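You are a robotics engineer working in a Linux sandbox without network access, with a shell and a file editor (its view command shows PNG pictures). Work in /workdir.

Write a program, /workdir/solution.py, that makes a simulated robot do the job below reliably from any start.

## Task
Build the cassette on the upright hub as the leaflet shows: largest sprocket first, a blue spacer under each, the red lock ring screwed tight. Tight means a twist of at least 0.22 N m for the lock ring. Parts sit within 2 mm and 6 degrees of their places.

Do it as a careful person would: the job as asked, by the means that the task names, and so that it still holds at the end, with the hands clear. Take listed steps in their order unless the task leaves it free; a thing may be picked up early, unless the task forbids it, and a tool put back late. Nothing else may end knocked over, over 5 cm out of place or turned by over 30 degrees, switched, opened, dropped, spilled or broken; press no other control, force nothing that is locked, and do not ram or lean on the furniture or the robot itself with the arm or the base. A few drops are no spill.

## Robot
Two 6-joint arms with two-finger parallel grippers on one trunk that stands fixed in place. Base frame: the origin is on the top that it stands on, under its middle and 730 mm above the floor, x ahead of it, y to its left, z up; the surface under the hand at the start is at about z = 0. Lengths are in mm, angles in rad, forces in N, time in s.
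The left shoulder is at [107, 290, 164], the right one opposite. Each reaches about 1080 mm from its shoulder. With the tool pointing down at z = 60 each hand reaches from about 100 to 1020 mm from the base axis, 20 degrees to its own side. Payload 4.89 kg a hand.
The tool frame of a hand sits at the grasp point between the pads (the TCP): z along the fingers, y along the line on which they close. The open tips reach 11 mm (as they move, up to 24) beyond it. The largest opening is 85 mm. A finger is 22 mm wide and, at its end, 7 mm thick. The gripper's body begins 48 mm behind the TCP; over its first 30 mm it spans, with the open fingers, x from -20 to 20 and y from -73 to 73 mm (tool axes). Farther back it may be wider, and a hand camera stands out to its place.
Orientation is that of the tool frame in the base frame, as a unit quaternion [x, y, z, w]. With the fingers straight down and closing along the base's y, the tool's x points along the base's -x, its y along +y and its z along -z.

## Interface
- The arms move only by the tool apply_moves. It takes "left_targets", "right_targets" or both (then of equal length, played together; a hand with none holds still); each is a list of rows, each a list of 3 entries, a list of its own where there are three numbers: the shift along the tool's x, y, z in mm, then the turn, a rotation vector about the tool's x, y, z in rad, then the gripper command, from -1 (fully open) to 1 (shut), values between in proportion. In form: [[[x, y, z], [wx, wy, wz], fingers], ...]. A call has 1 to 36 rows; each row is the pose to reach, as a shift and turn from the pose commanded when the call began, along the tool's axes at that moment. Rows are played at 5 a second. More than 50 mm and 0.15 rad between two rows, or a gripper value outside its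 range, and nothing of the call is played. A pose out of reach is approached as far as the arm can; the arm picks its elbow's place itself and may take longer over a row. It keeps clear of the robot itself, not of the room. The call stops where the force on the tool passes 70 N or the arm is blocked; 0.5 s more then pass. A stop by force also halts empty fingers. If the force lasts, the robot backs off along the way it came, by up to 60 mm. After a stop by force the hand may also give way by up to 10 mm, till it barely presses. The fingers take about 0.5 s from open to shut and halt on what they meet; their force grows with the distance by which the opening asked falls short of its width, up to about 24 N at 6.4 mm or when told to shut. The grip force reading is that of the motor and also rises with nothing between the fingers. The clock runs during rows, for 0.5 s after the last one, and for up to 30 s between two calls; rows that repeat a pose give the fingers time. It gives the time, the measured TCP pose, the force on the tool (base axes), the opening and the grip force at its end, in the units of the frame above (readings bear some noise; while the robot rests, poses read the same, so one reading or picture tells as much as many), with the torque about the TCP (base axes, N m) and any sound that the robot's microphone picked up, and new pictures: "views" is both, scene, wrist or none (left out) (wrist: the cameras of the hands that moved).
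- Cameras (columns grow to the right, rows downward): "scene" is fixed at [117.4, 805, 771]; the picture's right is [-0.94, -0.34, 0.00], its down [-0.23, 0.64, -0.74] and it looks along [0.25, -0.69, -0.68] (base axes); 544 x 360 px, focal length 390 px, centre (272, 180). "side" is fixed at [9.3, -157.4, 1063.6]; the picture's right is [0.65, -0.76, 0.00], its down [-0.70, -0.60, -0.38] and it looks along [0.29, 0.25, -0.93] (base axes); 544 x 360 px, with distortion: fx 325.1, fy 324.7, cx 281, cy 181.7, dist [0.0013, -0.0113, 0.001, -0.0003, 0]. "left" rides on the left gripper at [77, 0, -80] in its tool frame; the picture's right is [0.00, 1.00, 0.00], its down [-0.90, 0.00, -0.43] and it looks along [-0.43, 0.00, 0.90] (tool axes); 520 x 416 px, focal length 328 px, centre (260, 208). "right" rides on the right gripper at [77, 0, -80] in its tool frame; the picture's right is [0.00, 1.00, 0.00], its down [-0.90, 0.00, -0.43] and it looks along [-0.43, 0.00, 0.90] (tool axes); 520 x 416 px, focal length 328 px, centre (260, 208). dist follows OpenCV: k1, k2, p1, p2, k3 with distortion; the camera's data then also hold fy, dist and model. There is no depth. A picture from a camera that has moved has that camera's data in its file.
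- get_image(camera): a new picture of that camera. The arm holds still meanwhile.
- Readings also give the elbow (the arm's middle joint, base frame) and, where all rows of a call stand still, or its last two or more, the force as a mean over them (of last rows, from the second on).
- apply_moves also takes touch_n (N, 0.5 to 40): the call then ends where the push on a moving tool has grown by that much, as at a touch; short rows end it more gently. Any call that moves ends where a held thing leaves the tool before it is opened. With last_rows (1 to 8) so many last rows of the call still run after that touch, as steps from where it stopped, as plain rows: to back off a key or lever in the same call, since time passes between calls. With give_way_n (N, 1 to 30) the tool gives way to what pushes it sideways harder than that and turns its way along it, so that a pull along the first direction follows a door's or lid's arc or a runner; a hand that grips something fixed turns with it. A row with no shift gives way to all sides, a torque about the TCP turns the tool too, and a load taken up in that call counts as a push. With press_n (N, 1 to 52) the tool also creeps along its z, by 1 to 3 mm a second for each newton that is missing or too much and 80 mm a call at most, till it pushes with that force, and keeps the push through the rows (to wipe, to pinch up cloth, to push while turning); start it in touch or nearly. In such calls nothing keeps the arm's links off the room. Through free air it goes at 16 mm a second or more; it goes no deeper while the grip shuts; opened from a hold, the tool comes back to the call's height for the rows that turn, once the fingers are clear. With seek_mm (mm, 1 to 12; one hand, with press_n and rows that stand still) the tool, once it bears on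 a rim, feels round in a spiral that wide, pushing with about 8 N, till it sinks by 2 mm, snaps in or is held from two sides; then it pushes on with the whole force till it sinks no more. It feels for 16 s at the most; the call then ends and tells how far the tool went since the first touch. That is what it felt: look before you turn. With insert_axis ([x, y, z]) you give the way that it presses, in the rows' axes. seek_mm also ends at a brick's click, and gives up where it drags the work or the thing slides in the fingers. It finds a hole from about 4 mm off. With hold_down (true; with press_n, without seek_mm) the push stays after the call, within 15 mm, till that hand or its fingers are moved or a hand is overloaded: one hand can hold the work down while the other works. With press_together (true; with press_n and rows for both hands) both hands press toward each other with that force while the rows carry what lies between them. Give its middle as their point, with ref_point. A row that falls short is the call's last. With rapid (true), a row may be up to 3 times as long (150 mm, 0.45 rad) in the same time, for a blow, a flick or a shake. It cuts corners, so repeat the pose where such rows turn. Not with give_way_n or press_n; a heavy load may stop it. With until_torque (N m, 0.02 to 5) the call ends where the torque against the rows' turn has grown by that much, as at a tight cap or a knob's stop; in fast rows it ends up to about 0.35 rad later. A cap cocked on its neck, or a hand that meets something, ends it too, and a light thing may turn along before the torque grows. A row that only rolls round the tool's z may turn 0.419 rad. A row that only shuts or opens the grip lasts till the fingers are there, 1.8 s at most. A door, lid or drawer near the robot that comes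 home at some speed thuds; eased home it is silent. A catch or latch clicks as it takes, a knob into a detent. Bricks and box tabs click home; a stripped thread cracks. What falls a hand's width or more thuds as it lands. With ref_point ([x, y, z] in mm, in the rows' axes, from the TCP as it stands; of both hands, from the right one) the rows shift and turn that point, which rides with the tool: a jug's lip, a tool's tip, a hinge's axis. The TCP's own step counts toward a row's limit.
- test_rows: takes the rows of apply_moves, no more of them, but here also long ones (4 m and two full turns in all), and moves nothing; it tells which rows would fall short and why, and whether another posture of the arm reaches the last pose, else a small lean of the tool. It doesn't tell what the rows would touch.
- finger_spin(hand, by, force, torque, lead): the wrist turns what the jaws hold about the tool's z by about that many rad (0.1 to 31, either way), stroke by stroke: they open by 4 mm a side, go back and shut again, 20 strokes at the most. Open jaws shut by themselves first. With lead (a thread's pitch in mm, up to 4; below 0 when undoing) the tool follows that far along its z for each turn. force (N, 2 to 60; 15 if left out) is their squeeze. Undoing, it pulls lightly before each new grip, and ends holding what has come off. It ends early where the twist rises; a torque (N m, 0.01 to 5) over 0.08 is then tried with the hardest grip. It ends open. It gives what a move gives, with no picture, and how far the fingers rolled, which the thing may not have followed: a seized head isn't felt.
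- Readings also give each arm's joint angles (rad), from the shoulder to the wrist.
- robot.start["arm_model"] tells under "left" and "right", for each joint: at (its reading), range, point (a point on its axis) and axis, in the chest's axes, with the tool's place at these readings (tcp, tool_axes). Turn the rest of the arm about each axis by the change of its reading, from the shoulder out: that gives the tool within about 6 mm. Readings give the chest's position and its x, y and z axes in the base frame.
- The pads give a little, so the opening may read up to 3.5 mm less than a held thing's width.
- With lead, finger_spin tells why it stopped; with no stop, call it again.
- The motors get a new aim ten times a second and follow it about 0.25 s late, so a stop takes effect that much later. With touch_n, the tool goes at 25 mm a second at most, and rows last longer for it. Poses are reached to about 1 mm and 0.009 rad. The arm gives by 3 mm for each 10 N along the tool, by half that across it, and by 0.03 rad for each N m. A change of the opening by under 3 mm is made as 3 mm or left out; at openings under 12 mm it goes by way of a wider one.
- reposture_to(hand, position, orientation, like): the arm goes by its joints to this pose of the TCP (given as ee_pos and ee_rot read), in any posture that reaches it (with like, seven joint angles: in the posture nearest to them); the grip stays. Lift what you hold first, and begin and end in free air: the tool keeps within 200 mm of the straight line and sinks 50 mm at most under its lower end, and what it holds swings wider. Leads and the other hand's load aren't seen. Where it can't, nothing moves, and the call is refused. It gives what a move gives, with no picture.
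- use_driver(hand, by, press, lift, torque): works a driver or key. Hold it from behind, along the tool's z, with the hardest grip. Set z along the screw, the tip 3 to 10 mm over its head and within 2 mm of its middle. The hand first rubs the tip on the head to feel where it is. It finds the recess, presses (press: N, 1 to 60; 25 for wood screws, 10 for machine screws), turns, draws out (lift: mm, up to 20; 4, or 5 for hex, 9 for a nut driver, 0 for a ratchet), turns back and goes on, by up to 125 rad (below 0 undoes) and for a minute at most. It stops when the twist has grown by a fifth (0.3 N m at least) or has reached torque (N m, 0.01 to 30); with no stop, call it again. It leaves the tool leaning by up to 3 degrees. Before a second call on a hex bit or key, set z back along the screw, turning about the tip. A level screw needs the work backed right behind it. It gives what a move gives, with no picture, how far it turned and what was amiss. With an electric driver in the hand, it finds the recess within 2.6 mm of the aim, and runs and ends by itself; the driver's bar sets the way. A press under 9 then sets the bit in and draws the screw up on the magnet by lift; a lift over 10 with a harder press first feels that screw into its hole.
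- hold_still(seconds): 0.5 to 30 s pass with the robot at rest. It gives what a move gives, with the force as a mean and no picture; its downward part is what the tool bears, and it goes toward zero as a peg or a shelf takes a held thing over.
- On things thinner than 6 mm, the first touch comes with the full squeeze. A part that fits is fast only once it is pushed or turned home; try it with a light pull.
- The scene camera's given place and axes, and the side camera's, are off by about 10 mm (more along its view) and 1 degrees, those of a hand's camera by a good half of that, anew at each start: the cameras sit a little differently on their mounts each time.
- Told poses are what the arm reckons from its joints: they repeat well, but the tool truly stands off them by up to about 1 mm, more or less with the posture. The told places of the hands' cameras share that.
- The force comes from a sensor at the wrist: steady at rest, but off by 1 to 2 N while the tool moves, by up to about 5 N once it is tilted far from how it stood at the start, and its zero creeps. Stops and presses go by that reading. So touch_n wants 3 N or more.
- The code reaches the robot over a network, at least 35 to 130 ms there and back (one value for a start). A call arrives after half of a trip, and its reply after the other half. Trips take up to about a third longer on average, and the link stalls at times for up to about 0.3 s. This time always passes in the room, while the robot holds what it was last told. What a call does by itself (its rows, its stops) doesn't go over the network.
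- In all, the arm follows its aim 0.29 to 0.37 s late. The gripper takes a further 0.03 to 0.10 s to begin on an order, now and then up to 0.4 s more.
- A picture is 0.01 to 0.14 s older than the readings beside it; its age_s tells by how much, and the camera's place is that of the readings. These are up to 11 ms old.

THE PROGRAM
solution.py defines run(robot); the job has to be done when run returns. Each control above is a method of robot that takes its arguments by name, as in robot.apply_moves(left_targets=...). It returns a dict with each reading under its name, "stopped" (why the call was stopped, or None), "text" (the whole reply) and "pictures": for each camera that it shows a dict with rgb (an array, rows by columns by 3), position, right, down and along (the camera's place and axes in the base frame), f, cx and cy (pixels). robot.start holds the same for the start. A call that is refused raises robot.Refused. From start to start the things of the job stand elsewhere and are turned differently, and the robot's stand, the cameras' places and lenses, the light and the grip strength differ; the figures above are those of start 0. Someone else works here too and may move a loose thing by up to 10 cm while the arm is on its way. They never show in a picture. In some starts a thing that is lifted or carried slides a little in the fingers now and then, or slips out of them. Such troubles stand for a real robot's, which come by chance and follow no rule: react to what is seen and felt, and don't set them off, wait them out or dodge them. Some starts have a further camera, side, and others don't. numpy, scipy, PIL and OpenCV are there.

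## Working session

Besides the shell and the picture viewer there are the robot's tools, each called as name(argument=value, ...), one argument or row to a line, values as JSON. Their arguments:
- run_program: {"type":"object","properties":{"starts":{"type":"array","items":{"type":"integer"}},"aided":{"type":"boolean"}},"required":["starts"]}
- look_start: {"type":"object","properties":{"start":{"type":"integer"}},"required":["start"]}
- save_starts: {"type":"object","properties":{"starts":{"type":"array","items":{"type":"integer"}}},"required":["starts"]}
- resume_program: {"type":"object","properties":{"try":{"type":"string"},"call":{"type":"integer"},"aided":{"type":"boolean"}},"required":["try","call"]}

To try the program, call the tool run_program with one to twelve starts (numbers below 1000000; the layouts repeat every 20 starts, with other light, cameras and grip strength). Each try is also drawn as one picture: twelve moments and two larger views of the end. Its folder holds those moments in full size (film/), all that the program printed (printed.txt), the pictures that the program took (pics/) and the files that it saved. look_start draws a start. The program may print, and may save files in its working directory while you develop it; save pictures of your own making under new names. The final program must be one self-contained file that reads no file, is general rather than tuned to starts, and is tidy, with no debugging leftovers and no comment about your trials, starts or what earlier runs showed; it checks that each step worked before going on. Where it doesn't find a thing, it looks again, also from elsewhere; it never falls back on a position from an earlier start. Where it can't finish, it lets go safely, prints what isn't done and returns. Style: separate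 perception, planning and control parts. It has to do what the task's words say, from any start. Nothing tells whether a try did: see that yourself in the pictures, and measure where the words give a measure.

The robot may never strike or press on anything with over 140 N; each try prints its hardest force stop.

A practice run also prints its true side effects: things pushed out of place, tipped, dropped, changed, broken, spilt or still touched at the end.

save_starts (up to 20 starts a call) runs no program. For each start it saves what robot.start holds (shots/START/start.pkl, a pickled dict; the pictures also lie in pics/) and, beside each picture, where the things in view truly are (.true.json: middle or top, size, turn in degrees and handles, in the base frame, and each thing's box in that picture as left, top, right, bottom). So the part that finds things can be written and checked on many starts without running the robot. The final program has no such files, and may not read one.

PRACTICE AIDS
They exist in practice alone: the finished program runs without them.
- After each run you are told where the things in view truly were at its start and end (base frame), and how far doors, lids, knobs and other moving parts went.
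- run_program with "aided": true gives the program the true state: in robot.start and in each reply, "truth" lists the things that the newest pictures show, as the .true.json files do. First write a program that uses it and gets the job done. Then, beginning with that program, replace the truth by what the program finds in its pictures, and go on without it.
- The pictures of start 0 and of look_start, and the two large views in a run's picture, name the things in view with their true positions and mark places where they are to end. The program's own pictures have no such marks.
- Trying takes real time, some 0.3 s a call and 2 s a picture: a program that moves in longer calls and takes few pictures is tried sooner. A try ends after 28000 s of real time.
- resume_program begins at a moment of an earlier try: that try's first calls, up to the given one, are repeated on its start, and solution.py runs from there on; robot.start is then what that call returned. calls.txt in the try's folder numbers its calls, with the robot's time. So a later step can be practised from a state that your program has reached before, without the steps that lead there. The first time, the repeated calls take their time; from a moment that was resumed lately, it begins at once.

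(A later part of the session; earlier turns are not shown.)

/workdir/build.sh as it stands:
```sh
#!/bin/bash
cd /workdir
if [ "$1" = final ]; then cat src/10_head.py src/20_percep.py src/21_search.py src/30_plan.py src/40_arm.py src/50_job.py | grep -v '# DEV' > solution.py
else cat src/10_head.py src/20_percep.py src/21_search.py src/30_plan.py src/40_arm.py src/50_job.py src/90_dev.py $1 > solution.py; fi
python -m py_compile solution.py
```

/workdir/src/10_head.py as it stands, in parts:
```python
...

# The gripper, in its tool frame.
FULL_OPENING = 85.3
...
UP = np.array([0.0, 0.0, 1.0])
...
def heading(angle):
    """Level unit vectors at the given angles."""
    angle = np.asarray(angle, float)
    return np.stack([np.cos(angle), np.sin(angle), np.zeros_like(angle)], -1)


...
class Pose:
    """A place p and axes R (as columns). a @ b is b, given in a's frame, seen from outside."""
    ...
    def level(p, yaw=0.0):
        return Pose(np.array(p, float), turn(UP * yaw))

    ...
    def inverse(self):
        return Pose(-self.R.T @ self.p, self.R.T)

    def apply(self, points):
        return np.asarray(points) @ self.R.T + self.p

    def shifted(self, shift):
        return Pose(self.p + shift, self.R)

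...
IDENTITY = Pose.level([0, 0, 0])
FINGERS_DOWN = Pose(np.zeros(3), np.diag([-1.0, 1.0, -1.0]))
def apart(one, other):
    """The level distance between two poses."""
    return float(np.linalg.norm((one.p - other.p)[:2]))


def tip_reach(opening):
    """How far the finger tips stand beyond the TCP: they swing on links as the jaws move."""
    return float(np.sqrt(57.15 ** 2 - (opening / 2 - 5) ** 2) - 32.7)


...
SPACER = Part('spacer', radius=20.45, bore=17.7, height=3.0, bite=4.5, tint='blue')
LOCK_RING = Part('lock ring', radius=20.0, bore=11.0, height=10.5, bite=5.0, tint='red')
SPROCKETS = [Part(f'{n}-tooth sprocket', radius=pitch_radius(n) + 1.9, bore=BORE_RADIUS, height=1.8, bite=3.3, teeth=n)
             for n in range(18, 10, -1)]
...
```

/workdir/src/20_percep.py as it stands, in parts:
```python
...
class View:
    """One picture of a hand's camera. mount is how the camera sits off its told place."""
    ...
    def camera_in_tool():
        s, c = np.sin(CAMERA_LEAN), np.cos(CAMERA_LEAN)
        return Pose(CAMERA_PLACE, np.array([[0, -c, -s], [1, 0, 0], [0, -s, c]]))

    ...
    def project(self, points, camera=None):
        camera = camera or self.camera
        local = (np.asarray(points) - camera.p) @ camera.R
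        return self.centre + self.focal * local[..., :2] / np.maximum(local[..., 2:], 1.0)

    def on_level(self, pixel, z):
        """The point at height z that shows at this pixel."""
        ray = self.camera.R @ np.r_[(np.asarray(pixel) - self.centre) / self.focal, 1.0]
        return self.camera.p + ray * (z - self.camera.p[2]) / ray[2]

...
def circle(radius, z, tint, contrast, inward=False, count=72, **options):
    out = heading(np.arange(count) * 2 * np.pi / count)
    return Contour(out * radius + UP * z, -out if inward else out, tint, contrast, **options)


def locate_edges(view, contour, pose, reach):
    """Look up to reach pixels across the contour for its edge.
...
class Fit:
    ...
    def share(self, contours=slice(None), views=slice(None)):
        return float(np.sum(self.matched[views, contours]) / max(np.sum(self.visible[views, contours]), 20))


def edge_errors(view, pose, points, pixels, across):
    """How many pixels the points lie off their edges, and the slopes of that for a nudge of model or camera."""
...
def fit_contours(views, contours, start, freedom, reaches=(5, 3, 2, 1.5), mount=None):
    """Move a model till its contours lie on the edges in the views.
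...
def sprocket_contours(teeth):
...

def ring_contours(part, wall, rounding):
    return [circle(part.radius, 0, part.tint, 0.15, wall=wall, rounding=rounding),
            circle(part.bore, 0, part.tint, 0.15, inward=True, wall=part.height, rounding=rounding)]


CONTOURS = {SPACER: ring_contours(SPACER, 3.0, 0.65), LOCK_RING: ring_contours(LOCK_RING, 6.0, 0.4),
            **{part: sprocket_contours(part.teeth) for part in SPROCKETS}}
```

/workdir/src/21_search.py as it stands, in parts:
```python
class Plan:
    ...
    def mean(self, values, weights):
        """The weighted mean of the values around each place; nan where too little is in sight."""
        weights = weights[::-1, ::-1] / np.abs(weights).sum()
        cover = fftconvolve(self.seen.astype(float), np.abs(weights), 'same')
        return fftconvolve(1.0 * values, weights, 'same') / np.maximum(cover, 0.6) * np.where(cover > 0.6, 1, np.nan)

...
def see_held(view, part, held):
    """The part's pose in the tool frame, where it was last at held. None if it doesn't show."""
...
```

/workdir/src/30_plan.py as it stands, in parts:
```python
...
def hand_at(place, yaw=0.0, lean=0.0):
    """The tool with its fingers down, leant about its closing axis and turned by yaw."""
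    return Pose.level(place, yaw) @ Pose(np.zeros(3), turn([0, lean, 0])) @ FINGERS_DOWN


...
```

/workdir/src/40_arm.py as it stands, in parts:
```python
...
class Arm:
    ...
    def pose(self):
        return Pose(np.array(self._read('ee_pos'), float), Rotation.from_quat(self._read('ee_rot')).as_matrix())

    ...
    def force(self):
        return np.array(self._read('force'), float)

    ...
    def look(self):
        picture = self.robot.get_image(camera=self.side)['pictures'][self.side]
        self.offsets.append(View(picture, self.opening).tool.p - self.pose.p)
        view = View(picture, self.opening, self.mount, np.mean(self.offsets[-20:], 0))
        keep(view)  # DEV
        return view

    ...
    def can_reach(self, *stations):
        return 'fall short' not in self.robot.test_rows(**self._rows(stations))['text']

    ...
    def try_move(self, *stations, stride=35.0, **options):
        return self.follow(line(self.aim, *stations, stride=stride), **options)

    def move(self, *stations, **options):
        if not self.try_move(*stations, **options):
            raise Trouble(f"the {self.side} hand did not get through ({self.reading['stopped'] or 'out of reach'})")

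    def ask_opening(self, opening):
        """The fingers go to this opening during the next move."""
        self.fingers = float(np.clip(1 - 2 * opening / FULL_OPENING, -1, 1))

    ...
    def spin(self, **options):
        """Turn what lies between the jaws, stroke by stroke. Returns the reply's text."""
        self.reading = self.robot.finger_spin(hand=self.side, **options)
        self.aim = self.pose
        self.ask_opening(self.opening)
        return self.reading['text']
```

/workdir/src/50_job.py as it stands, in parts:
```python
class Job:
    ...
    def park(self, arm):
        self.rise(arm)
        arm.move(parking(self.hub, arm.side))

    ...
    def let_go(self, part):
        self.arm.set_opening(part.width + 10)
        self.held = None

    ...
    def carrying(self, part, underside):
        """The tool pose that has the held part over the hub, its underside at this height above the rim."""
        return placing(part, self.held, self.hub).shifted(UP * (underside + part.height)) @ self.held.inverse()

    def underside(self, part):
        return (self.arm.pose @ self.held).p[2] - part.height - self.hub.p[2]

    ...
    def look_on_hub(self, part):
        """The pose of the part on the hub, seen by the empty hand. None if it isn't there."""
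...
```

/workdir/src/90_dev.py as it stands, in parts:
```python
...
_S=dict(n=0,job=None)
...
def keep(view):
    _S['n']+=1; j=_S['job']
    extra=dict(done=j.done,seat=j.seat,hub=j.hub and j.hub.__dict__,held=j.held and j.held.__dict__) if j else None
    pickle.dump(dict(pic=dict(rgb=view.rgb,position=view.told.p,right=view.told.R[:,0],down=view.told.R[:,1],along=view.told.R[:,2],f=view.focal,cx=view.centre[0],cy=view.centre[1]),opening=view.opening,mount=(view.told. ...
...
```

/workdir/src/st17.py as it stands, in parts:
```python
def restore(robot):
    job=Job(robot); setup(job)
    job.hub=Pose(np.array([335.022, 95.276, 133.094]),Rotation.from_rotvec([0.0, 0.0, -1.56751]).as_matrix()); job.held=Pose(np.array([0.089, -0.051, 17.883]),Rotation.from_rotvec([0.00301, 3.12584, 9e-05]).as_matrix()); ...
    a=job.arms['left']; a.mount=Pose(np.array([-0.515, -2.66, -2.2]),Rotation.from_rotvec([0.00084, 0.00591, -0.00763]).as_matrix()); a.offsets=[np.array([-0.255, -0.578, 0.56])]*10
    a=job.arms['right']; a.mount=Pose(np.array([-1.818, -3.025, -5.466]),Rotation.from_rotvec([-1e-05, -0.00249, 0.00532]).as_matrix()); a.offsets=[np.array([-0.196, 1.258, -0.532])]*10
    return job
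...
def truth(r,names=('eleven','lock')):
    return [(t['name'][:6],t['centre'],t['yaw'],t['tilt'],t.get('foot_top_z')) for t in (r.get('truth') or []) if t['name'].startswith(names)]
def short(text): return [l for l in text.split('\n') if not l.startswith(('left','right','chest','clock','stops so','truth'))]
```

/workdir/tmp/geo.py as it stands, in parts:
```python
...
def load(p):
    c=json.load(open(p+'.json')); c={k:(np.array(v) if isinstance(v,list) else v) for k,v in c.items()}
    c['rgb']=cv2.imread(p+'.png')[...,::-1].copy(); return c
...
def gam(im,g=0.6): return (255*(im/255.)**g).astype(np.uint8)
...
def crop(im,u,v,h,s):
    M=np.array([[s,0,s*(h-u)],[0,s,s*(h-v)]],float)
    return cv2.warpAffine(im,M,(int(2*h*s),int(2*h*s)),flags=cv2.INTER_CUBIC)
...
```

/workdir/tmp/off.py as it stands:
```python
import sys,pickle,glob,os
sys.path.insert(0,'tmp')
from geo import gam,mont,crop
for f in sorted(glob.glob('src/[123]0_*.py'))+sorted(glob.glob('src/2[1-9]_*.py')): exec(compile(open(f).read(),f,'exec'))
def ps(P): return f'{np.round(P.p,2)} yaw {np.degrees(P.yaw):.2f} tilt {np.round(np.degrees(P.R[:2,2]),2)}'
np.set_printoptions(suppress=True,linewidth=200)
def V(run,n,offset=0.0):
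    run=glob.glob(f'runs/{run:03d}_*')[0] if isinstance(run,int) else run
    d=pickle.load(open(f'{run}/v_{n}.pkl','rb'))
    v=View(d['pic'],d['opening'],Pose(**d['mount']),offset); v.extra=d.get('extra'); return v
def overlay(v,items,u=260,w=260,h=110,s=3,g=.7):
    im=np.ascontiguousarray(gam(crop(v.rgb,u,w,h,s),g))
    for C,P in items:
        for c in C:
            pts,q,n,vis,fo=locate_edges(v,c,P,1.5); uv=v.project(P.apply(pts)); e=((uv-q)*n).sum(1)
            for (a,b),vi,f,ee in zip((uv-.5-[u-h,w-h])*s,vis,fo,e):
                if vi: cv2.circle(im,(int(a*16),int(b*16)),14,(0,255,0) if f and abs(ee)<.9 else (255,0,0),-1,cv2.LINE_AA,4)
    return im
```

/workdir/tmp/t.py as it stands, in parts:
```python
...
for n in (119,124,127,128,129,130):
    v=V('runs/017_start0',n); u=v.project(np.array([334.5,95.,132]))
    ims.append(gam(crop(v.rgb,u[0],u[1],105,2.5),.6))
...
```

resume_program(
  try="017_start0",
  call=598,
  aided=true,
)

```text
start 0: the program ran to its end; ended at 943 s after 28 calls; force stops 2, the hardest at 81 N; side effects: cas cog14 is still touched; cas cog13 is still touched; cas cog11 is still touched; cas lock is still touched; picture: runs/018_start0/film.png
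truly, at the start (base frame, mm): cassette spacer middle [220.0, 235.0, 26.0], turned -90.0 degrees; eighteen tooth sprocket middle [417.0, -40.0, 25.0], turned -90.0 degrees; cassette spacer middle [220.0, 325.0, 26.0], turned -90.0 degrees; seventeen tooth sprocket middle [213.0, -145.0, 25.0], turned -73.0 degrees; cassette spacer middle [220.0, 415.0, 26.0], turned -90.0 degrees; sixteen tooth sprocket middle [417.0, -250.0, 25.0], turned -56.0 degrees; cassette spacer middle [315.0, 235.0, 26.0], turned -90.0 degrees; fifteen tooth sprocket middle [315.0, -145.0, 25.0], turned -39.0 degrees; cassette spacer middle [315.0, 325.0, 26.0], turned -90.0 degrees; fourteen tooth sprocket middle [417.0, -145.0, 25.0], turned -22.0 degrees; cassette spacer middle [315.0, 415.0, 26.0], turned -90.0 degrees; thirteen tooth sprocket middle [213.0, -40.0, 25.0], turned -5.0 degrees; cassette spacer middle [410.0, 235.0, 26.0], turned -90.0 degrees; twelve tooth sprocket middle [315.0, -250.0, 25.0], turned 12.0 degrees; cassette spacer middle [410.0, 325.0, 26.0], turned -90.0 degrees; eleven tooth sprocket middle [315.0, -40.0, 25.0], turned 29.0 degrees
truly, at the end (base frame, mm): cassette spacer middle [338.0, 100.0, 107.0], turned -98.0 degrees; eighteen tooth sprocket middle [337.0, 100.0, 100.0], turned -88.0 degrees; cassette spacer middle [338.0, 100.0, 102.0], turned -59.0 degrees; seventeen tooth sprocket middle [338.0, 100.0, 105.0], turned -88.0 degrees; cassette spacer middle [337.0, 100.0, 97.0], turned -98.0 degrees; sixteen tooth sprocket middle [337.0, 99.0, 109.0], turned -88.0 degrees; cassette spacer middle [338.0, 100.0, 123.0], turned -97.0 degrees; fifteen tooth sprocket middle [338.0, 100.0, 114.0], turned -88.0 degrees; cassette spacer middle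 [338.0, 100.0, 118.0], turned -97.0 degrees; fourteen tooth sprocket middle [338.0, 100.0, 121.0], turned -88.0 degrees; cassette spacer middle [338.0, 100.0, 112.0], turned -98.0 degrees; thirteen tooth sprocket middle [338.0, 100.0, 125.0], turned -88.0 degrees; cassette spacer middle [338.0, 99.0, 133.0], turned 75.0 degrees; twelve tooth sprocket middle [338.0, 100.0, 130.0], turned 33.0 degrees; cassette spacer middle [338.0, 100.0, 128.0], turned -98.0 degrees; eleven tooth sprocket middle [339.0, 101.0, 136.0], turned -87.0 degrees
-120 [-1, 0, 0] [358.  68. 105.] True
ok False
start 1 under 13.9 [1.  0.5 0.6] [('eleven', [339.0, 101.0, 138.0], -88.0, 12, [131.0, 145.0])]
8 2 under 8.9 [1.  0.3 0.5] [('eleven', [339.0, 101.0, 138.0], -88.0, 13, [131.0, 146.0])]
5 3 under 6.0 [0.8 0.3 0.4] [('eleven', [339.0, 101.0, 138.0], -88.0, 13, [131.0, 146.0])]
3 4 under 4.1 [1.3 0.7 1.4] [('eleven', [339.0, 101.0, 137.0], -88.0, 10, [131.0, 144.0])]
2 5 under 4.1 [1.7 1.  2.8] [('eleven', [339.0, 101.0, 137.0], -88.0, 10, [131.0, 144.0])]
1 6 under 2.9 [1.4 1.9 2.1] [('eleven', [339.0, 101.0, 137.0], -87.0, 7, [132.0, 141.0])]
0 7 under 2.5 [1.9 0.9 3.4] [('eleven', [339.0, 101.0, 136.0], -87.0, 6, [132.0, 140.0])]
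-1 8 under 1.8 [0.4 0.9 4.6] [('eleven', [339.0, 101.0, 136.0], -87.0, 5, [132.0, 139.0])]
-2 9 under 1.5 [-0.2  1.2  6.1] [('eleven', [339.0, 101.0, 136.0], -87.0, 4, [133.0, 138.0])]
```

```bash
cd /workdir && ls runs | tail -3
cat > tmp/a1.py <<'E'
trace=lambda *a:None
exec(open('tmp/off.py').read())
def cam_tool(place,target,roll_up):
    al=np.array(target,float)-place; al/=np.linalg.norm(al); dn=-np.array(roll_up,float); dn-=al*(dn@al); dn/=np.linalg.norm(dn)
    return Pose(np.array(place,float),np.stack([np.cross(dn,al),dn,al],1))@View.camera_in_tool().inverse()
hub=Pose.level([335,95,133.],-np.pi/2)
for d in (170,190):
  for az,roll in ((-120,[-1,0,0]),(-100,[-1,0,0])):
    t=cam_tool(hub.p+d*heading(np.radians(az))+UP*15,hub.p-UP*55,roll)
    tips=t.apply([(x,y,24) for x in(-11,11) for y in (-15,15)])
    body=t.apply([(x,y,z) for x in(-45,45) for y in (-73,73) for z in (-48,-150,-250)])
    print(d,az,np.round(t.p),np.round(t.R[:,2],2),'tips',np.round(np.linalg.norm((tips-hub.p)[:,:2],axis=1).min()),np.round(tips[:,2].min()),'body low',np.round(body[:,2].min()))
E
python tmp/a1.py
```

```text
017_start5
017_start6
018_start0
170 -120 [330.  17. 115.] [ 0.04  0.9  -0.43] tips 50.0 91.0 body low 69.0
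170 -100 [357.  18. 110.] [-0.28  0.89 -0.37] tips 53.0 86.0 body low 56.0
190 -120 [320.   1. 118.] [ 0.04  0.92 -0.39] tips 67.0 95.0 body low 69.0
190 -100 [354.  -0. 114.] [-0.28  0.9  -0.34] tips 69.0 90.0 body low 57.0
```

```bash
cd /workdir && cat > src/dev9.py <<'E'
def side_view(job):
    R=job.arms['right']; hub=job.hub
    R.ask_opening(14)
    t=cam_tool(hub.p+175*heading(np.radians(-120))+UP*15,hub.p-UP*55,[-1,0,0])
    pre=t.shifted(UP*120+60*heading(np.radians(-110)))
    assert apart(t,hub)>75 and R.can_reach(pre,t)
    R.move(pre,stride=25); R.move(t,stride=10,touch_n=8)
def run(robot):
    job=restore(robot); L,R=job.arms['left'],job.arms['right']; job.arm=L; L.fingers=1.0
    ring=LOCK_RING
    side_view(job)
    def snap(tag):
        r=robot.get_image(camera='right'); keep(View(r['pictures']['right'],R.opening,R.mount))
        print(tag,_S['n'],'under',round(job.underside(ring),1),L.force,truth(r))
    snap('start')
    for u in (8,5,3,2,1,0,-1,-2):
        L.move(job.carrying(ring,u+3.2)); L.try_move(job.carrying(ring,u),stride=4); snap(u)
        if L.force[2]>5: break
    job.let_go(ring); snap('let go')
E
cat src/st17.py src/dev9.py > tmp/d.py; ./build.sh tmp/d.py
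```

```text
(no output)
```

resume_program(
  try="017_start0",
  call=598,
  aided=true,
)

```text
start 0: the program crashed; ended at 948 s after 27 calls; force stops 0; side effects: none; picture: runs/019_start0/film.png
truly, at the start (base frame, mm): cassette spacer middle [220.0, 235.0, 26.0], turned -90.0 degrees; eighteen tooth sprocket middle [417.0, -40.0, 25.0], turned -90.0 degrees; cassette spacer middle [220.0, 325.0, 26.0], turned -90.0 degrees; seventeen tooth sprocket middle [213.0, -145.0, 25.0], turned -73.0 degrees; cassette spacer middle [220.0, 415.0, 26.0], turned -90.0 degrees; sixteen tooth sprocket middle [417.0, -250.0, 25.0], turned -56.0 degrees; cassette spacer middle [315.0, 235.0, 26.0], turned -90.0 degrees; fifteen tooth sprocket middle [315.0, -145.0, 25.0], turned -39.0 degrees; cassette spacer middle [315.0, 325.0, 26.0], turned -90.0 degrees; fourteen tooth sprocket middle [417.0, -145.0, 25.0], turned -22.0 degrees; cassette spacer middle [315.0, 415.0, 26.0], turned -90.0 degrees; thirteen tooth sprocket middle [213.0, -40.0, 25.0], turned -5.0 degrees; cassette spacer middle [410.0, 235.0, 26.0], turned -90.0 degrees; twelve tooth sprocket middle [315.0, -250.0, 25.0], turned 12.0 degrees; cassette spacer middle [410.0, 325.0, 26.0], turned -90.0 degrees; eleven tooth sprocket middle [315.0, -40.0, 25.0], turned 29.0 degrees
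truly, at the end (base frame, mm): eighteen tooth sprocket middle [335.0, 95.0, 100.0], turned -90.0 degrees; seventeen tooth sprocket middle [335.0, 95.0, 105.0], turned -90.0 degrees; sixteen tooth sprocket middle [335.0, 95.0, 109.0], turned -90.0 degrees; cassette spacer middle [335.0, 95.0, 121.0], turned -100.0 degrees; fifteen tooth sprocket middle [335.0, 95.0, 114.0], turned -90.0 degrees; cassette spacer middle [335.0, 95.0, 117.0], turned -100.0 degrees; fourteen tooth sprocket middle [335.0, 95.0, 119.0], turned -90.0 degrees; cassette spacer middle [335.0, 95.0, 112.0], turned -100.0 degrees; thirteen tooth sprocket middle [335.0, 95.0, 124.0], turned -90.0 degrees; cassette spacer middle [335.0, 95.0, 131.0], turned 70.0 degrees; twelve tooth sprocket middle [335.0, 95.0, 129.0], turned 30.0 degrees; cassette spacer middle [335.0, 95.0, 126.0], turned -100.0 degrees; eleven tooth sprocket middle [335.0, 95.0, 134.0], turned -90.0 degrees; lock ring middle [335.0, 95.0, 141.0], turned 141.0 degrees; rear hub middle [335.0, 95.0, 76.0], turned -90.0 degrees; cassette parts board middle [315.0, 95.0, 13.0], turned -90.0 degrees
start 1 under 14.1 [1.  0.5 0.6] [('eleven', [335.0, 95.0, 134.0], -90.0, 0, [133.0, 135.0]), ('lock r', [333.0, 95.0, 155.0], 144.0, 1, [149.0, 160.0])]
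8 2 under 7.9 [1.  0.  0.4] [('eleven', [335.0, 95.0, 134.0], -90.0, 0, [133.0, 135.0]), ('lock r', [334.0, 96.0, 148.0], 144.0, 1, [143.0, 154.0])]
5 3 under 5.1 [1.3 0.5 0.4] [('eleven', [335.0, 95.0, 134.0], -90.0, 0, [133.0, 135.0]), ('lock r', [334.0, 96.0, 145.0], 144.0, 1, [140.0, 151.0])]
3 4 under 2.8 [0.4 0.8 0.2] [('eleven', [335.0, 95.0, 134.0], -90.0, 0, [133.0, 135.0]), ('lock r', [335.0, 95.0, 143.0], 142.0, 1, [138.0, 149.0])]
2 5 under 2.3 [1.  0.1 0.2] [('eleven', [335.0, 95.0, 134.0], -90.0, 0, [133.0, 135.0]), ('lock r', [335.0, 95.0, 143.0], 142.0, 1, [137.0, 149.0])]
1 6 under 0.8 [ 1.1 -1.6 -0.4] [('eleven', [335.0, 95.0, 134.0], -90.0, 0, [133.0, 135.0]), ('lock r', [335.0, 95.0, 141.0], 142.0, 0, [136.0, 147.0])]
0 7 under 0.8 [0.7 0.5 2.5] [('eleven', [335.0, 95.0, 134.0], -90.0, 0, [133.0, 135.0]), ('lock r', [335.0, 95.0, 141.0], 142.0, 0, [136.0, 147.0])]
-1 8 under 1.0 [0.3 0.9 5.3] [('eleven', [335.0, 95.0, 134.0], -90.0, 0, [133.0, 135.0]), ('lock r', [335.0, 95.0, 141.0], 141.0, 0, [136.0, 147.0])]
Traceback (most recent call last):
  File "solution.py", line 1155, in run
    job.let_go(ring); snap('let go')
                      ~~~~^^^^^^^^^^
  File "solution.py", line 1150, in snap
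    print(tag,_S['n'],'under',round(job.underside(ring),1),L.force,truth(r))
                                    ~~~~~~~~~~~~~^^^^^^
  File "solution.py", line 957, in underside
    return (self.arm.pose @ self.held).p[2] - part.height - self.hub.p[2]
            ~~~~~~~~~~~~~~^~~~~~~~~~~
  File "solution.py", line 79, in __matmul__
    return Pose(self.p + self.R @ other.p, self.R @ other.R)
                                  ^^^^^^^
AttributeError: 'NoneType' object has no attribute 'p'
```

```bash
cd /workdir && cat > tmp/a1.py <<'E'
trace=lambda *a:None
exec(open('tmp/off.py').read())
ims=[]
for n in (1,4,7,9):
    v=V('runs/019_start0',n)
    hub=Pose(**v.extra['hub'])
    u,w=v.project(hub.p)
    ims.append(gam(crop(v.rgb,int(u),int(w),60,5),0.7))
cv2.imwrite('tmp/o.png',np.vstack([np.hstack(ims[:2]),np.hstack(ims[2:])])[...,::-1])
E
OMP_NUM_THREADS=1 python tmp/a1.py; grep -h -o '{"name": "lock ring"[^}]*}' shots/*/pics/*.true.json | cut -c1-170 | sort | uniq | head -20;  grep -h -o '{"name": "\(lock ring\|rear hub\|cassette parts board\)"[^}]*}' runs/019_start0/pics/*.true.json | cut -c1-190 | tail -4
```

```text
{"name": "lock ring", "centre": [325.0, 464.0, 17.0], "size": [40.0, 40.0, 10.0], "yaw": 96.0, "tilt": 0, "foot_top_z": [12.0, 23.0], "box": [296, 97, 306, 105]}
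{"name": "lock ring", "centre": [325.0, 464.0, 17.0], "size": [40.0, 40.0, 10.0], "yaw": 96.0, "tilt": 0, "foot_top_z": [12.0, 23.0]}
{"name": "lock ring", "centre": [378.0, 432.0, 17.0], "size": [40.0, 40.0, 10.0], "yaw": -21.0, "tilt": 0, "foot_top_z": [12.0, 23.0], "box": [193, 285, 217, 303]}
{"name": "lock ring", "centre": [378.0, 432.0, 17.0], "size": [40.0, 40.0, 10.0], "yaw": -21.0, "tilt": 0, "foot_top_z": [12.0, 23.0], "box": [307, 105, 316, 113]}
{"name": "lock ring", "centre": [378.0, 432.0, 17.0], "size": [40.0, 40.0, 10.0], "yaw": -21.0, "tilt": 0, "foot_top_z": [12.0, 23.0]}
{"name": "lock ring", "centre": [401.0, 499.0, 15.0], "size": [40.0, 40.0, 10.0], "yaw": 137.0, "tilt": 49, "foot_top_z": [-9.0, 40.0], "box": [203, 317, 220, 333]}
{"name": "lock ring", "centre": [401.0, 499.0, 15.0], "size": [40.0, 40.0, 10.0], "yaw": 137.0, "tilt": 49, "foot_top_z": [-9.0, 40.0], "box": [263, 138, 277, 145]}
{"name": "lock ring", "centre": [401.0, 499.0, 15.0], "size": [40.0, 40.0, 10.0], "yaw": 137.0, "tilt": 49, "foot_top_z": [-9.0, 40.0]}
{"name": "lock ring", "centre": [404.0, 506.0, 12.0], "size": [40.0, 40.0, 10.0], "yaw": 170.0, "tilt": 31, "foot_top_z": [-5.0, 28.0], "box": [176, 260, 187, 272]}
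{"name": "lock ring", "centre": [404.0, 506.0, 12.0], "size": [40.0, 40.0, 10.0], "yaw": 170.0, "tilt": 31, "foot_top_z": [-5.0, 28.0], "box": [197, 306, 213, 323]}
{"name": "lock ring", "centre": [404.0, 506.0, 12.0], "size": [40.0, 40.0, 10.0], "yaw": 170.0, "tilt": 31, "foot_top_z": [-5.0, 28.0], "box": [429, 0, 459, 29]}
{"name": "lock ring", "centre": [404.0, 506.0, 12.0], "size": [40.0, 40.0, 10.0], "yaw": 170.0, "tilt": 31, "foot_top_z": [-5.0, 28.0]}grep: runs/019_start0/pics/*.true.json: No such file or directory
```

View /workdir/tmp/o.png

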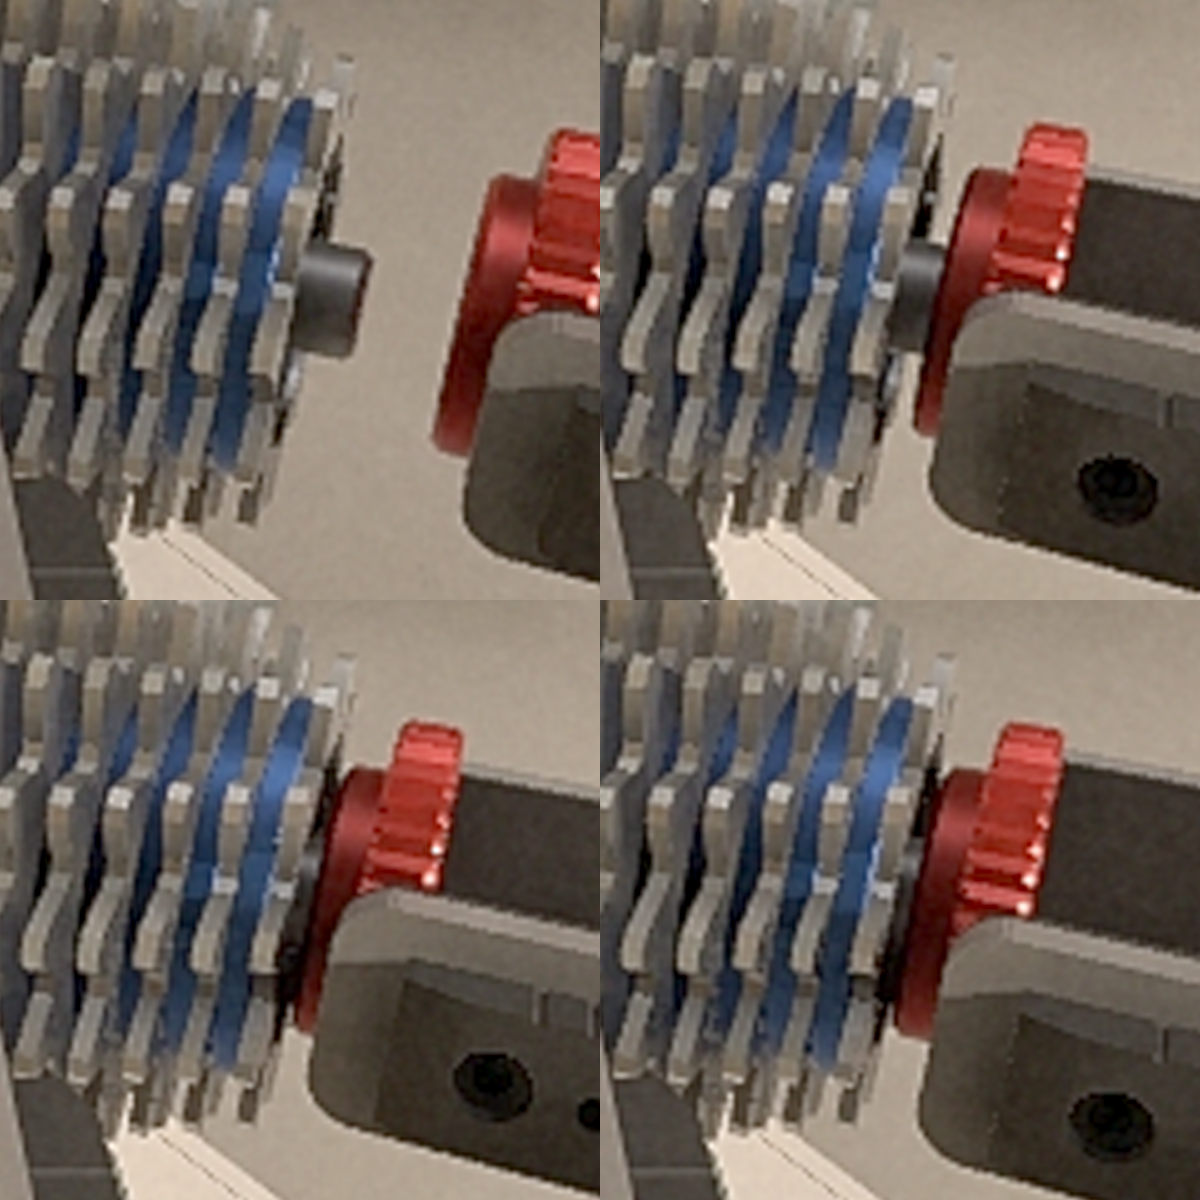

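```bash
cd /workdir && cat > tmp/a1.py <<'E'
trace=lambda *a:None
exec(open('tmp/off.py').read())
ims=[]
v=V('runs/019_start0',7)
hub=Pose(**v.extra['hub']); held=Pose(**v.extra['held'])
u,w=map(int,v.project(hub.p)); h=60;s=8
im=np.ascontiguousarray(gam(crop(v.rgb,u,w,h,s),0.7))
def draw(P,c):
    for a,b in (v.project(P)-.5-[u-h,w-h])*s: cv2.circle(im,(int(a),int(b)),2,c,-1)
C=lambda r,z:np.array([335,95,z])+heading(np.linspace(0,2*np.pi,80))*r
draw(C(20,146.5),(0,255,0)); draw(C(14.6,136),(0,255,255)); draw(C(20.45,132.6),(255,255,0));draw(C(20.45,127.8),(255,255,0));draw(C(20.45,108.6),(255,255,0))
tool=hand_at([335,95,162.9],np.radians(-10))
for out in (0,7): draw(tool.apply([(x,-20-out,tip_reach(40)) for x in np.linspace(-11,11,12)]),(255,0,255))
cv2.imwrite('tmp/o.png',np.rot90(im)[...,::-1])
E
OMP_NUM_THREADS=1 python tmp/a1.py
```

```text
(no output)
```

View /workdir/tmp/o.png

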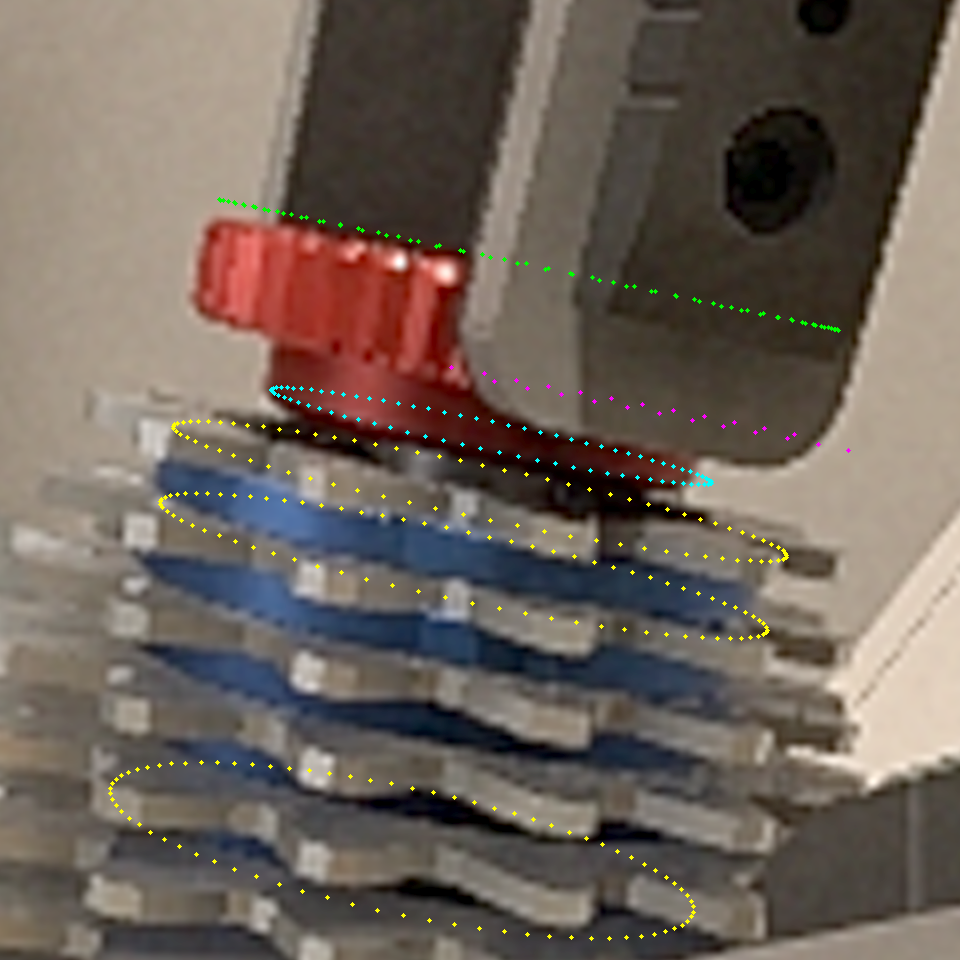

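```bash
cd /workdir
grep -n "survey\|pick lock" runs/017_start0/trace.txt | cut -c1-200; cat > tmp/a1.py <<'E'
trace=lambda *a:None
exec(open('tmp/off.py').read())
def refit(views,pose,R=20.,B=11.,free=(5,5,5,.05,.05,0)):
    for it in range(12):
        C=[circle(R,0,'red',0.15,wall=6.,rounding=.4),circle(B,0,'red',0.15,inward=True,wall=10.5,rounding=.4)]
        f=fit_contours(views,C,pose,list(free),(3,2,1.5)); pose=f.pose
        d=[]
        for c in C:
            num=den=0
            for v in views:
                e=locate_edges(v,c,pose,1.5); ed=[x[e[4]] for x in e[:3]]
                if not len(ed[0]): continue
                err,sl=edge_errors(v,pose,*ed); rad=ed[0]*[1,1,0]; rad/=np.linalg.norm(rad,axis=1,keepdims=True)
                g=(sl[:,:3]*rad).sum(1); w=1/(1+(err/.5)**2); num+=(w*g*err).sum(); den+=(w*g*g).sum()
            d.append(-num/den)
        R+=1.5*d[0];B+=1.5*d[1]
    return ps(pose),round(R,2),round(B,2),round(f.share(),2)
vs=[V('runs/017_start0',n) for n in (125,126)]
print(refit(vs,Pose.level([465,398,21])))
print(refit(vs,Pose.level([465,398,23]),free=(5,5,0,.05,.05,0)))
for n in (12,13,14): 
    v=V('runs/017_start0',n); print(n,np.round(v.camera.p),np.round(v.project([465,398,22])))
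print(refit(vs+[V('runs/017_start0',n) for n in (13,14)],Pose.level([465,398,21])))
v=V('runs/017_start0',126);u,w=map(int,v.project([465,398,22]))
a=overlay(v,[(CONTOURS[LOCK_RING],Pose.level([465,398,20.6]))],u,w,75,6)
v=V('runs/017_start0',125);u,w=map(int,v.project([465,398,22]))
b=overlay(v,[],u,w,75,6)
cv2.imwrite('tmp/o.png',np.hstack([a,b])[...,::-1])
E
OMP_NUM_THREADS=1 python tmp/a1.py; python - <<'E'
import json,glob
for s in range(20):
    r=[t for f in glob.glob(f'/workdir/shots/{s}/pics/*.true.json') for t in json.load(open(f))['things'] if t['name']=='lock ring']
    if r: print(s,r[0]['centre'],r[0]['tilt'])
E
```

```text
3:[48 #0 v14] survey left [('lo', [464.0, 398.0, 21.0]), ('sp', [315.0, 415.0, 28.0]), ('sp', [315.0, 325.0, 28.0]), ('sp', [220.0, 234.0, 27.0]), ('sp', [315.0, 235.0, 27.0]), ('sp', [219.0, 415.0, 2
4:[72 #0 v17] survey right [('18', [417.0, -40.0, 25.0]), ('12', [315.0, -250.0, 26.0]), ('14', [417.0, -145.0, 25.0]), ('16', [417.0, -250.0, 26.0]), ('15', [315.0, -145.0, 26.0]), ('11', [315.0, -40
148:[697 #14 v93] survey left [('lo', [464.0, 399.0, 22.0]), ('sp', [411.0, 219.0, 23.0])]
159:[745 #14 v101] survey left [('lo', [464.0, 399.0, 21.0])]
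160:[760 #14 v104] survey right [('11', [315.0, -40.0, 25.0]), ('sp', [487.0, -107.0, 22.0]), ('11', [506.0, -95.0, 21.0])]
162:[798 #14 v110] survey left [('lo', [464.0, 399.0, 22.0])]
163:[812 #14 v113] survey right [('11', [315.0, -40.0, 25.0]), ('sp', [487.0, -105.0, 16.0])]
182:[912 #16 v126] pick lock ring [465.0, 398.0, 20.6] y-0.0 t[0.0, 0.0] hand 0 0.0
('[464.37 398.03  21.75] yaw 0.00 tilt [0.13 0.01]', np.float64(19.61), np.float64(11.13), 0.98)
('[463.7  398.05  23.01] yaw 0.02 tilt [-0.1   0.47]', np.float64(19.44), np.float64(11.05), 0.95)
12 [353. 224. 383.] [415. 313.]
13 [383. 365. 383.] [289. 285.]
14 [353. 495. 382.] [170. 310.]
('[464.29 398.14  21.83] yaw 0.00 tilt [ 0.29 -0.13]', np.float64(19.54), np.float64(11.13), 0.97)
5 [401.0, 499.0, 15.0] 49
6 [404.0, 506.0, 12.0] 31
11 [325.0, 464.0, 17.0] 0
19 [378.0, 432.0, 17.0] 0
```

View /workdir/tmp/o.png

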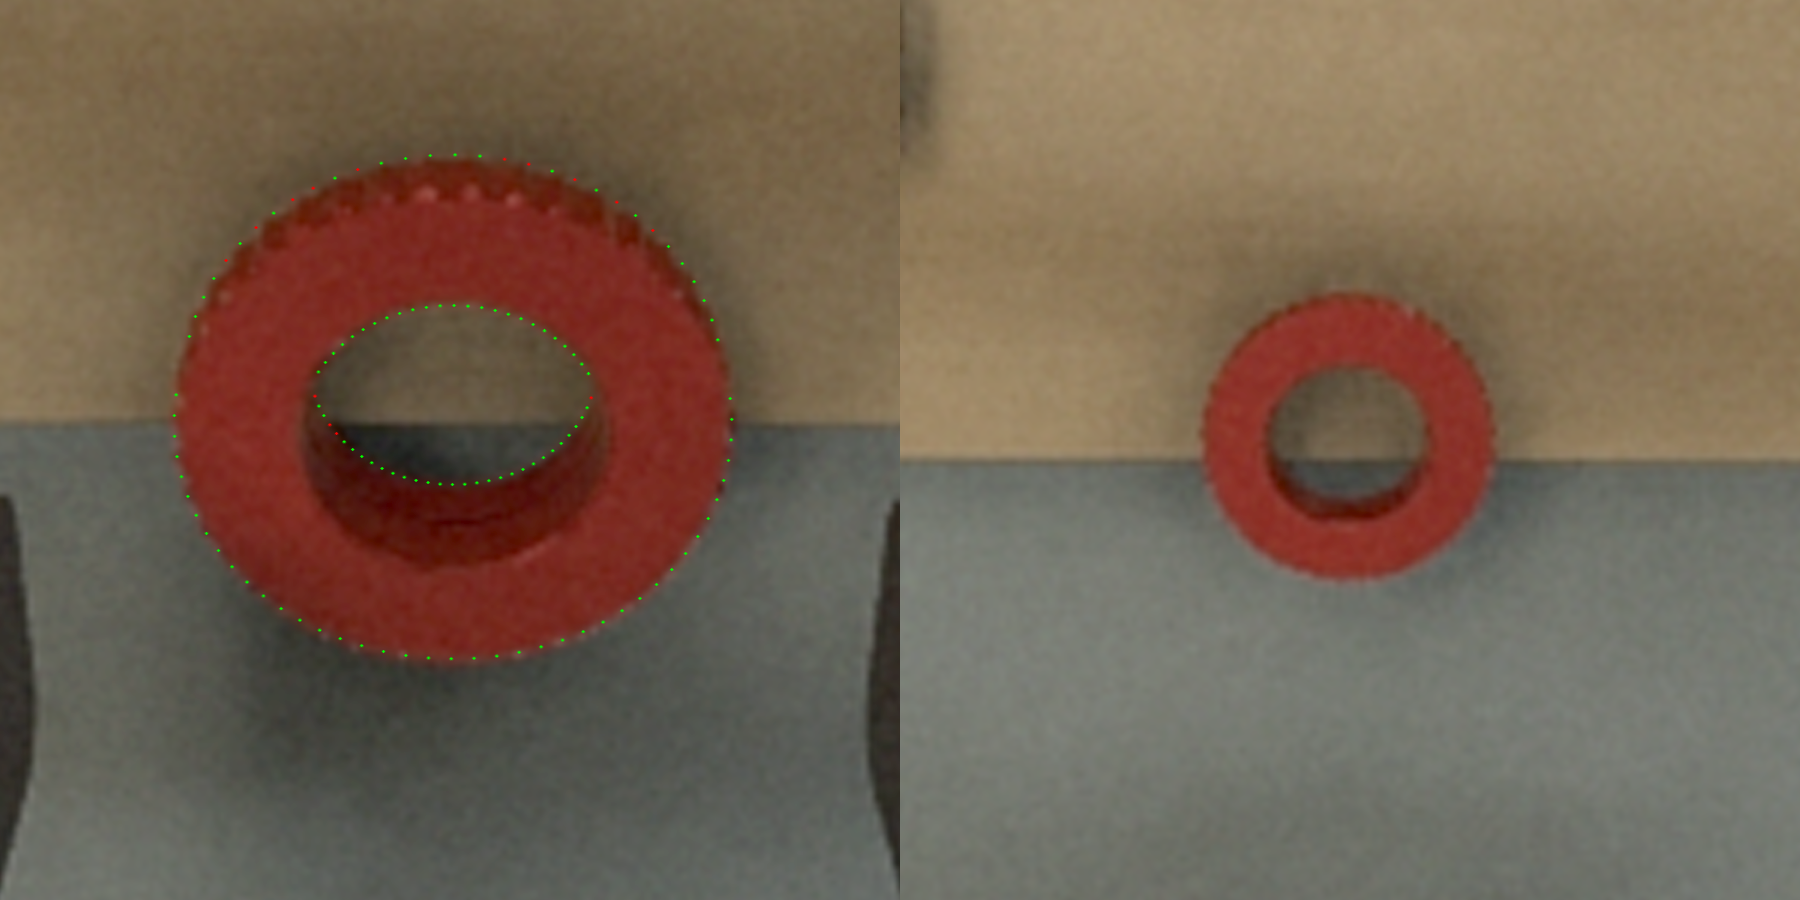

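```bash
cd /workdir && cat > tmp/a1.py <<'E'
trace=lambda *a:None
exec(open('tmp/off.py').read())
def refit(views,pose,R=19.6,B=11.,wall=6,rd=.4,H=10.5,free=(5,5,5,.05,.05,0),far=False):
    for it in range(10):
        C=[circle(R,0,'red',0.15,wall=wall,rounding=rd,far_only=far),circle(B,0,'red',0.15,inward=True,wall=H,rounding=rd,far_only=far)]
        f=fit_contours(views,C,pose,list(free),(3,2,1.5)); pose=f.pose
        d=[];E=[]
        for c in C:
            num=den=0
            for v in views:
                e=locate_edges(v,c,pose,1.5); ed=[x[e[4]] for x in e[:3]]
                if not len(ed[0]): continue
                err,sl=edge_errors(v,pose,*ed); rad=ed[0]*[1,1,0]; rad/=np.linalg.norm(rad,axis=1,keepdims=True)
                g=(sl[:,:3]*rad).sum(1); w=1/(1+(err/.5)**2); num+=(w*g*err).sum(); den+=(w*g*g).sum(); E+=list(np.minimum(abs(err),1))
            d.append(-num/den)
        R+=1.5*d[0];B+=1.5*d[1]
    return f'{ps(pose)} R {R:.2f} B {B:.2f} e {np.mean(E):.3f}'
vs=[V('runs/017_start0',n) for n in (125,126,13,14)]
for wall in (5,5.5,6):
  for H in (10,10.5):
    print(wall,H,refit(vs,Pose.level([464.3,398,22]),wall=wall,H=H,free=(5,5,5,0,0,0)))
print('far',refit(vs,Pose.level([464.3,398,22]),far=True,free=(5,5,5,0,0,0)))
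v=V('runs/017_start0',128); P=v.tool@Pose(**v.extra['held']); print(ps(P),v.tool.p)
for z in (159,160,161): print(refit([v],Pose(v.on_level(v.project(P.p),z),P.R),wall=5.5,free=(5,5,0,.03,.03,0)))
E
OMP_NUM_THREADS=1 python tmp/a1.py
```

```text
5 10 [464.26 398.14  21.51] yaw 0.00 tilt [0. 0.] R 19.67 B 10.99 e 0.305
5 10.5 [464.24 398.14  21.72] yaw 0.00 tilt [0. 0.] R 19.66 B 11.08 e 0.297
5.5 10 [464.26 398.14  21.61] yaw 0.00 tilt [0. 0.] R 19.60 B 11.01 e 0.308
5.5 10.5 [464.26 398.14  21.76] yaw 0.00 tilt [0. 0.] R 19.60 B 11.09 e 0.294
6 10 [464.24 398.14  21.78] yaw 0.00 tilt [0. 0.] R 19.53 B 11.04 e 0.314
6 10.5 [464.26 398.14  21.84] yaw 0.00 tilt [0. 0.] R 19.53 B 11.10 e 0.296
far [464.01 398.12  22.47] yaw 0.00 tilt [0. 0.] R 19.49 B 11.15 e 0.287
[334.72  95.26 157.77] yaw -9.92 tilt [-0.17  0.09] [335.04582379  95.27588383 175.64739395]
[333.78  95.4  159.  ] yaw -9.92 tilt [ 0.11 -0.2 ] R 19.66 B 11.00 e 0.236
[333.1   95.52 160.  ] yaw -9.92 tilt [ 0.73 -0.26] R 19.53 B 11.03 e 0.252
[332.37  95.62 161.  ] yaw -9.92 tilt [ 1.   -0.42] R 19.36 B 11.00 e 0.240
```

```bash
cd /workdir && python - <<'E'
import re
p='src/20_percep.py'; s=open(p).read()
old=s[s.index('def ring_contours'):]
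new='''def ring_contours(part, radius, wall, rounding):
    return [circle(radius, 0, part.tint, 0.15, wall=wall, rounding=rounding),
            circle(part.bore, 0, part.tint, 0.15, inward=True, wall=part.height, rounding=rounding)]


CONTOURS = {SPACER: ring_contours(SPACER, SPACER.radius, SPACER.height, 0.65),
            LOCK_RING: ring_contours(LOCK_RING, KNURL_RADIUS, KNURL_HEIGHT, 0.4),
            **{part: sprocket_contours(part.teeth) for part in SPROCKETS}}
'''
open(p,'w').write(s.replace(old,new))
p='src/10_head.py'; s=open(p).read()
s=s.replace('''# The gripper, in its tool frame.''','''# The lock ring: the outline of its knurled head.
KNURL_RADIUS, KNURL_HEIGHT = 19.55, 5.7

# The gripper, in its tool frame.''')
open(p,'w').write(s)
E
cat > src/dev9.py <<'E'
def side_view(job):
    R=job.arms['right']; hub=job.hub
    R.ask_opening(14)
    t=cam_tool(hub.p+195*heading(np.radians(-120))+UP*15,hub.p-UP*55,[-1,0,0])
    pre=t.shifted(UP*120+60*heading(np.radians(-110)))
    assert apart(t,hub)>75 and R.can_reach(pre,t)
    R.move(pre,stride=25); R.move(t,stride=10,touch_n=8)
def run(robot):
    job=restore(robot); L,R=job.arms['left'],job.arms['right']; job.arm=L; L.fingers=1.0
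    ring=LOCK_RING
    v=L.look(); P=v.tool@job.held
    job.held=see_held(v,ring,v.tool.inverse()@Pose(v.on_level(v.project(P.p),P.p[2]+2.2),P.R))
    print(ps(FINGERS_DOWN@job.held))
    def snap(tag,cam='left'):
        r=robot.get_image(camera=cam); a=job.arms[cam]; keep(View(r['pictures'][cam],a.opening,a.mount))
        print(tag,_S['n'],ps(L.pose@FINGERS_DOWN),L.force,L.twist,truth(r,('eleven','lock','rear')))
    L.move(job.carrying(ring,7),stride=4); snap('above')
    L.try_move(job.carrying(ring,0.5),stride=0.5,touch_n=4); snap('down'); print(job.underside(ring))
    top=job.underside(ring)+ring.height
    job.let_go(ring); print(ps(job.hub.inverse()@(job.look_on_hub(ring) or IDENTITY)))
    for k in range(5):
        L.move(hand_at(job.hub.p+UP*(top+tip_reach(ring.width)-4.0)),stride=5,touch_n=5); z=L.pose.p[2]
        text=L.spin(by=12.57,force=15,torque=0.30,lead=1); print(short(text)); snap('spun')
        top+=L.pose.p[2]-z
        L.ask_opening(52); pose=job.look_on_hub(ring); print('seen',ps(job.hub.inverse()@(pose or IDENTITY)),'expected',round(top,1))
        if pose: top=(job.hub.inverse()@pose).p[2]
        if 'rose' in text: break
    job.park(L); side_view(job); snap('side','right')
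E
cat src/st17.py src/dev9.py > tmp/d.py; ./build.sh tmp/d.py
```

```text
(no output)
```

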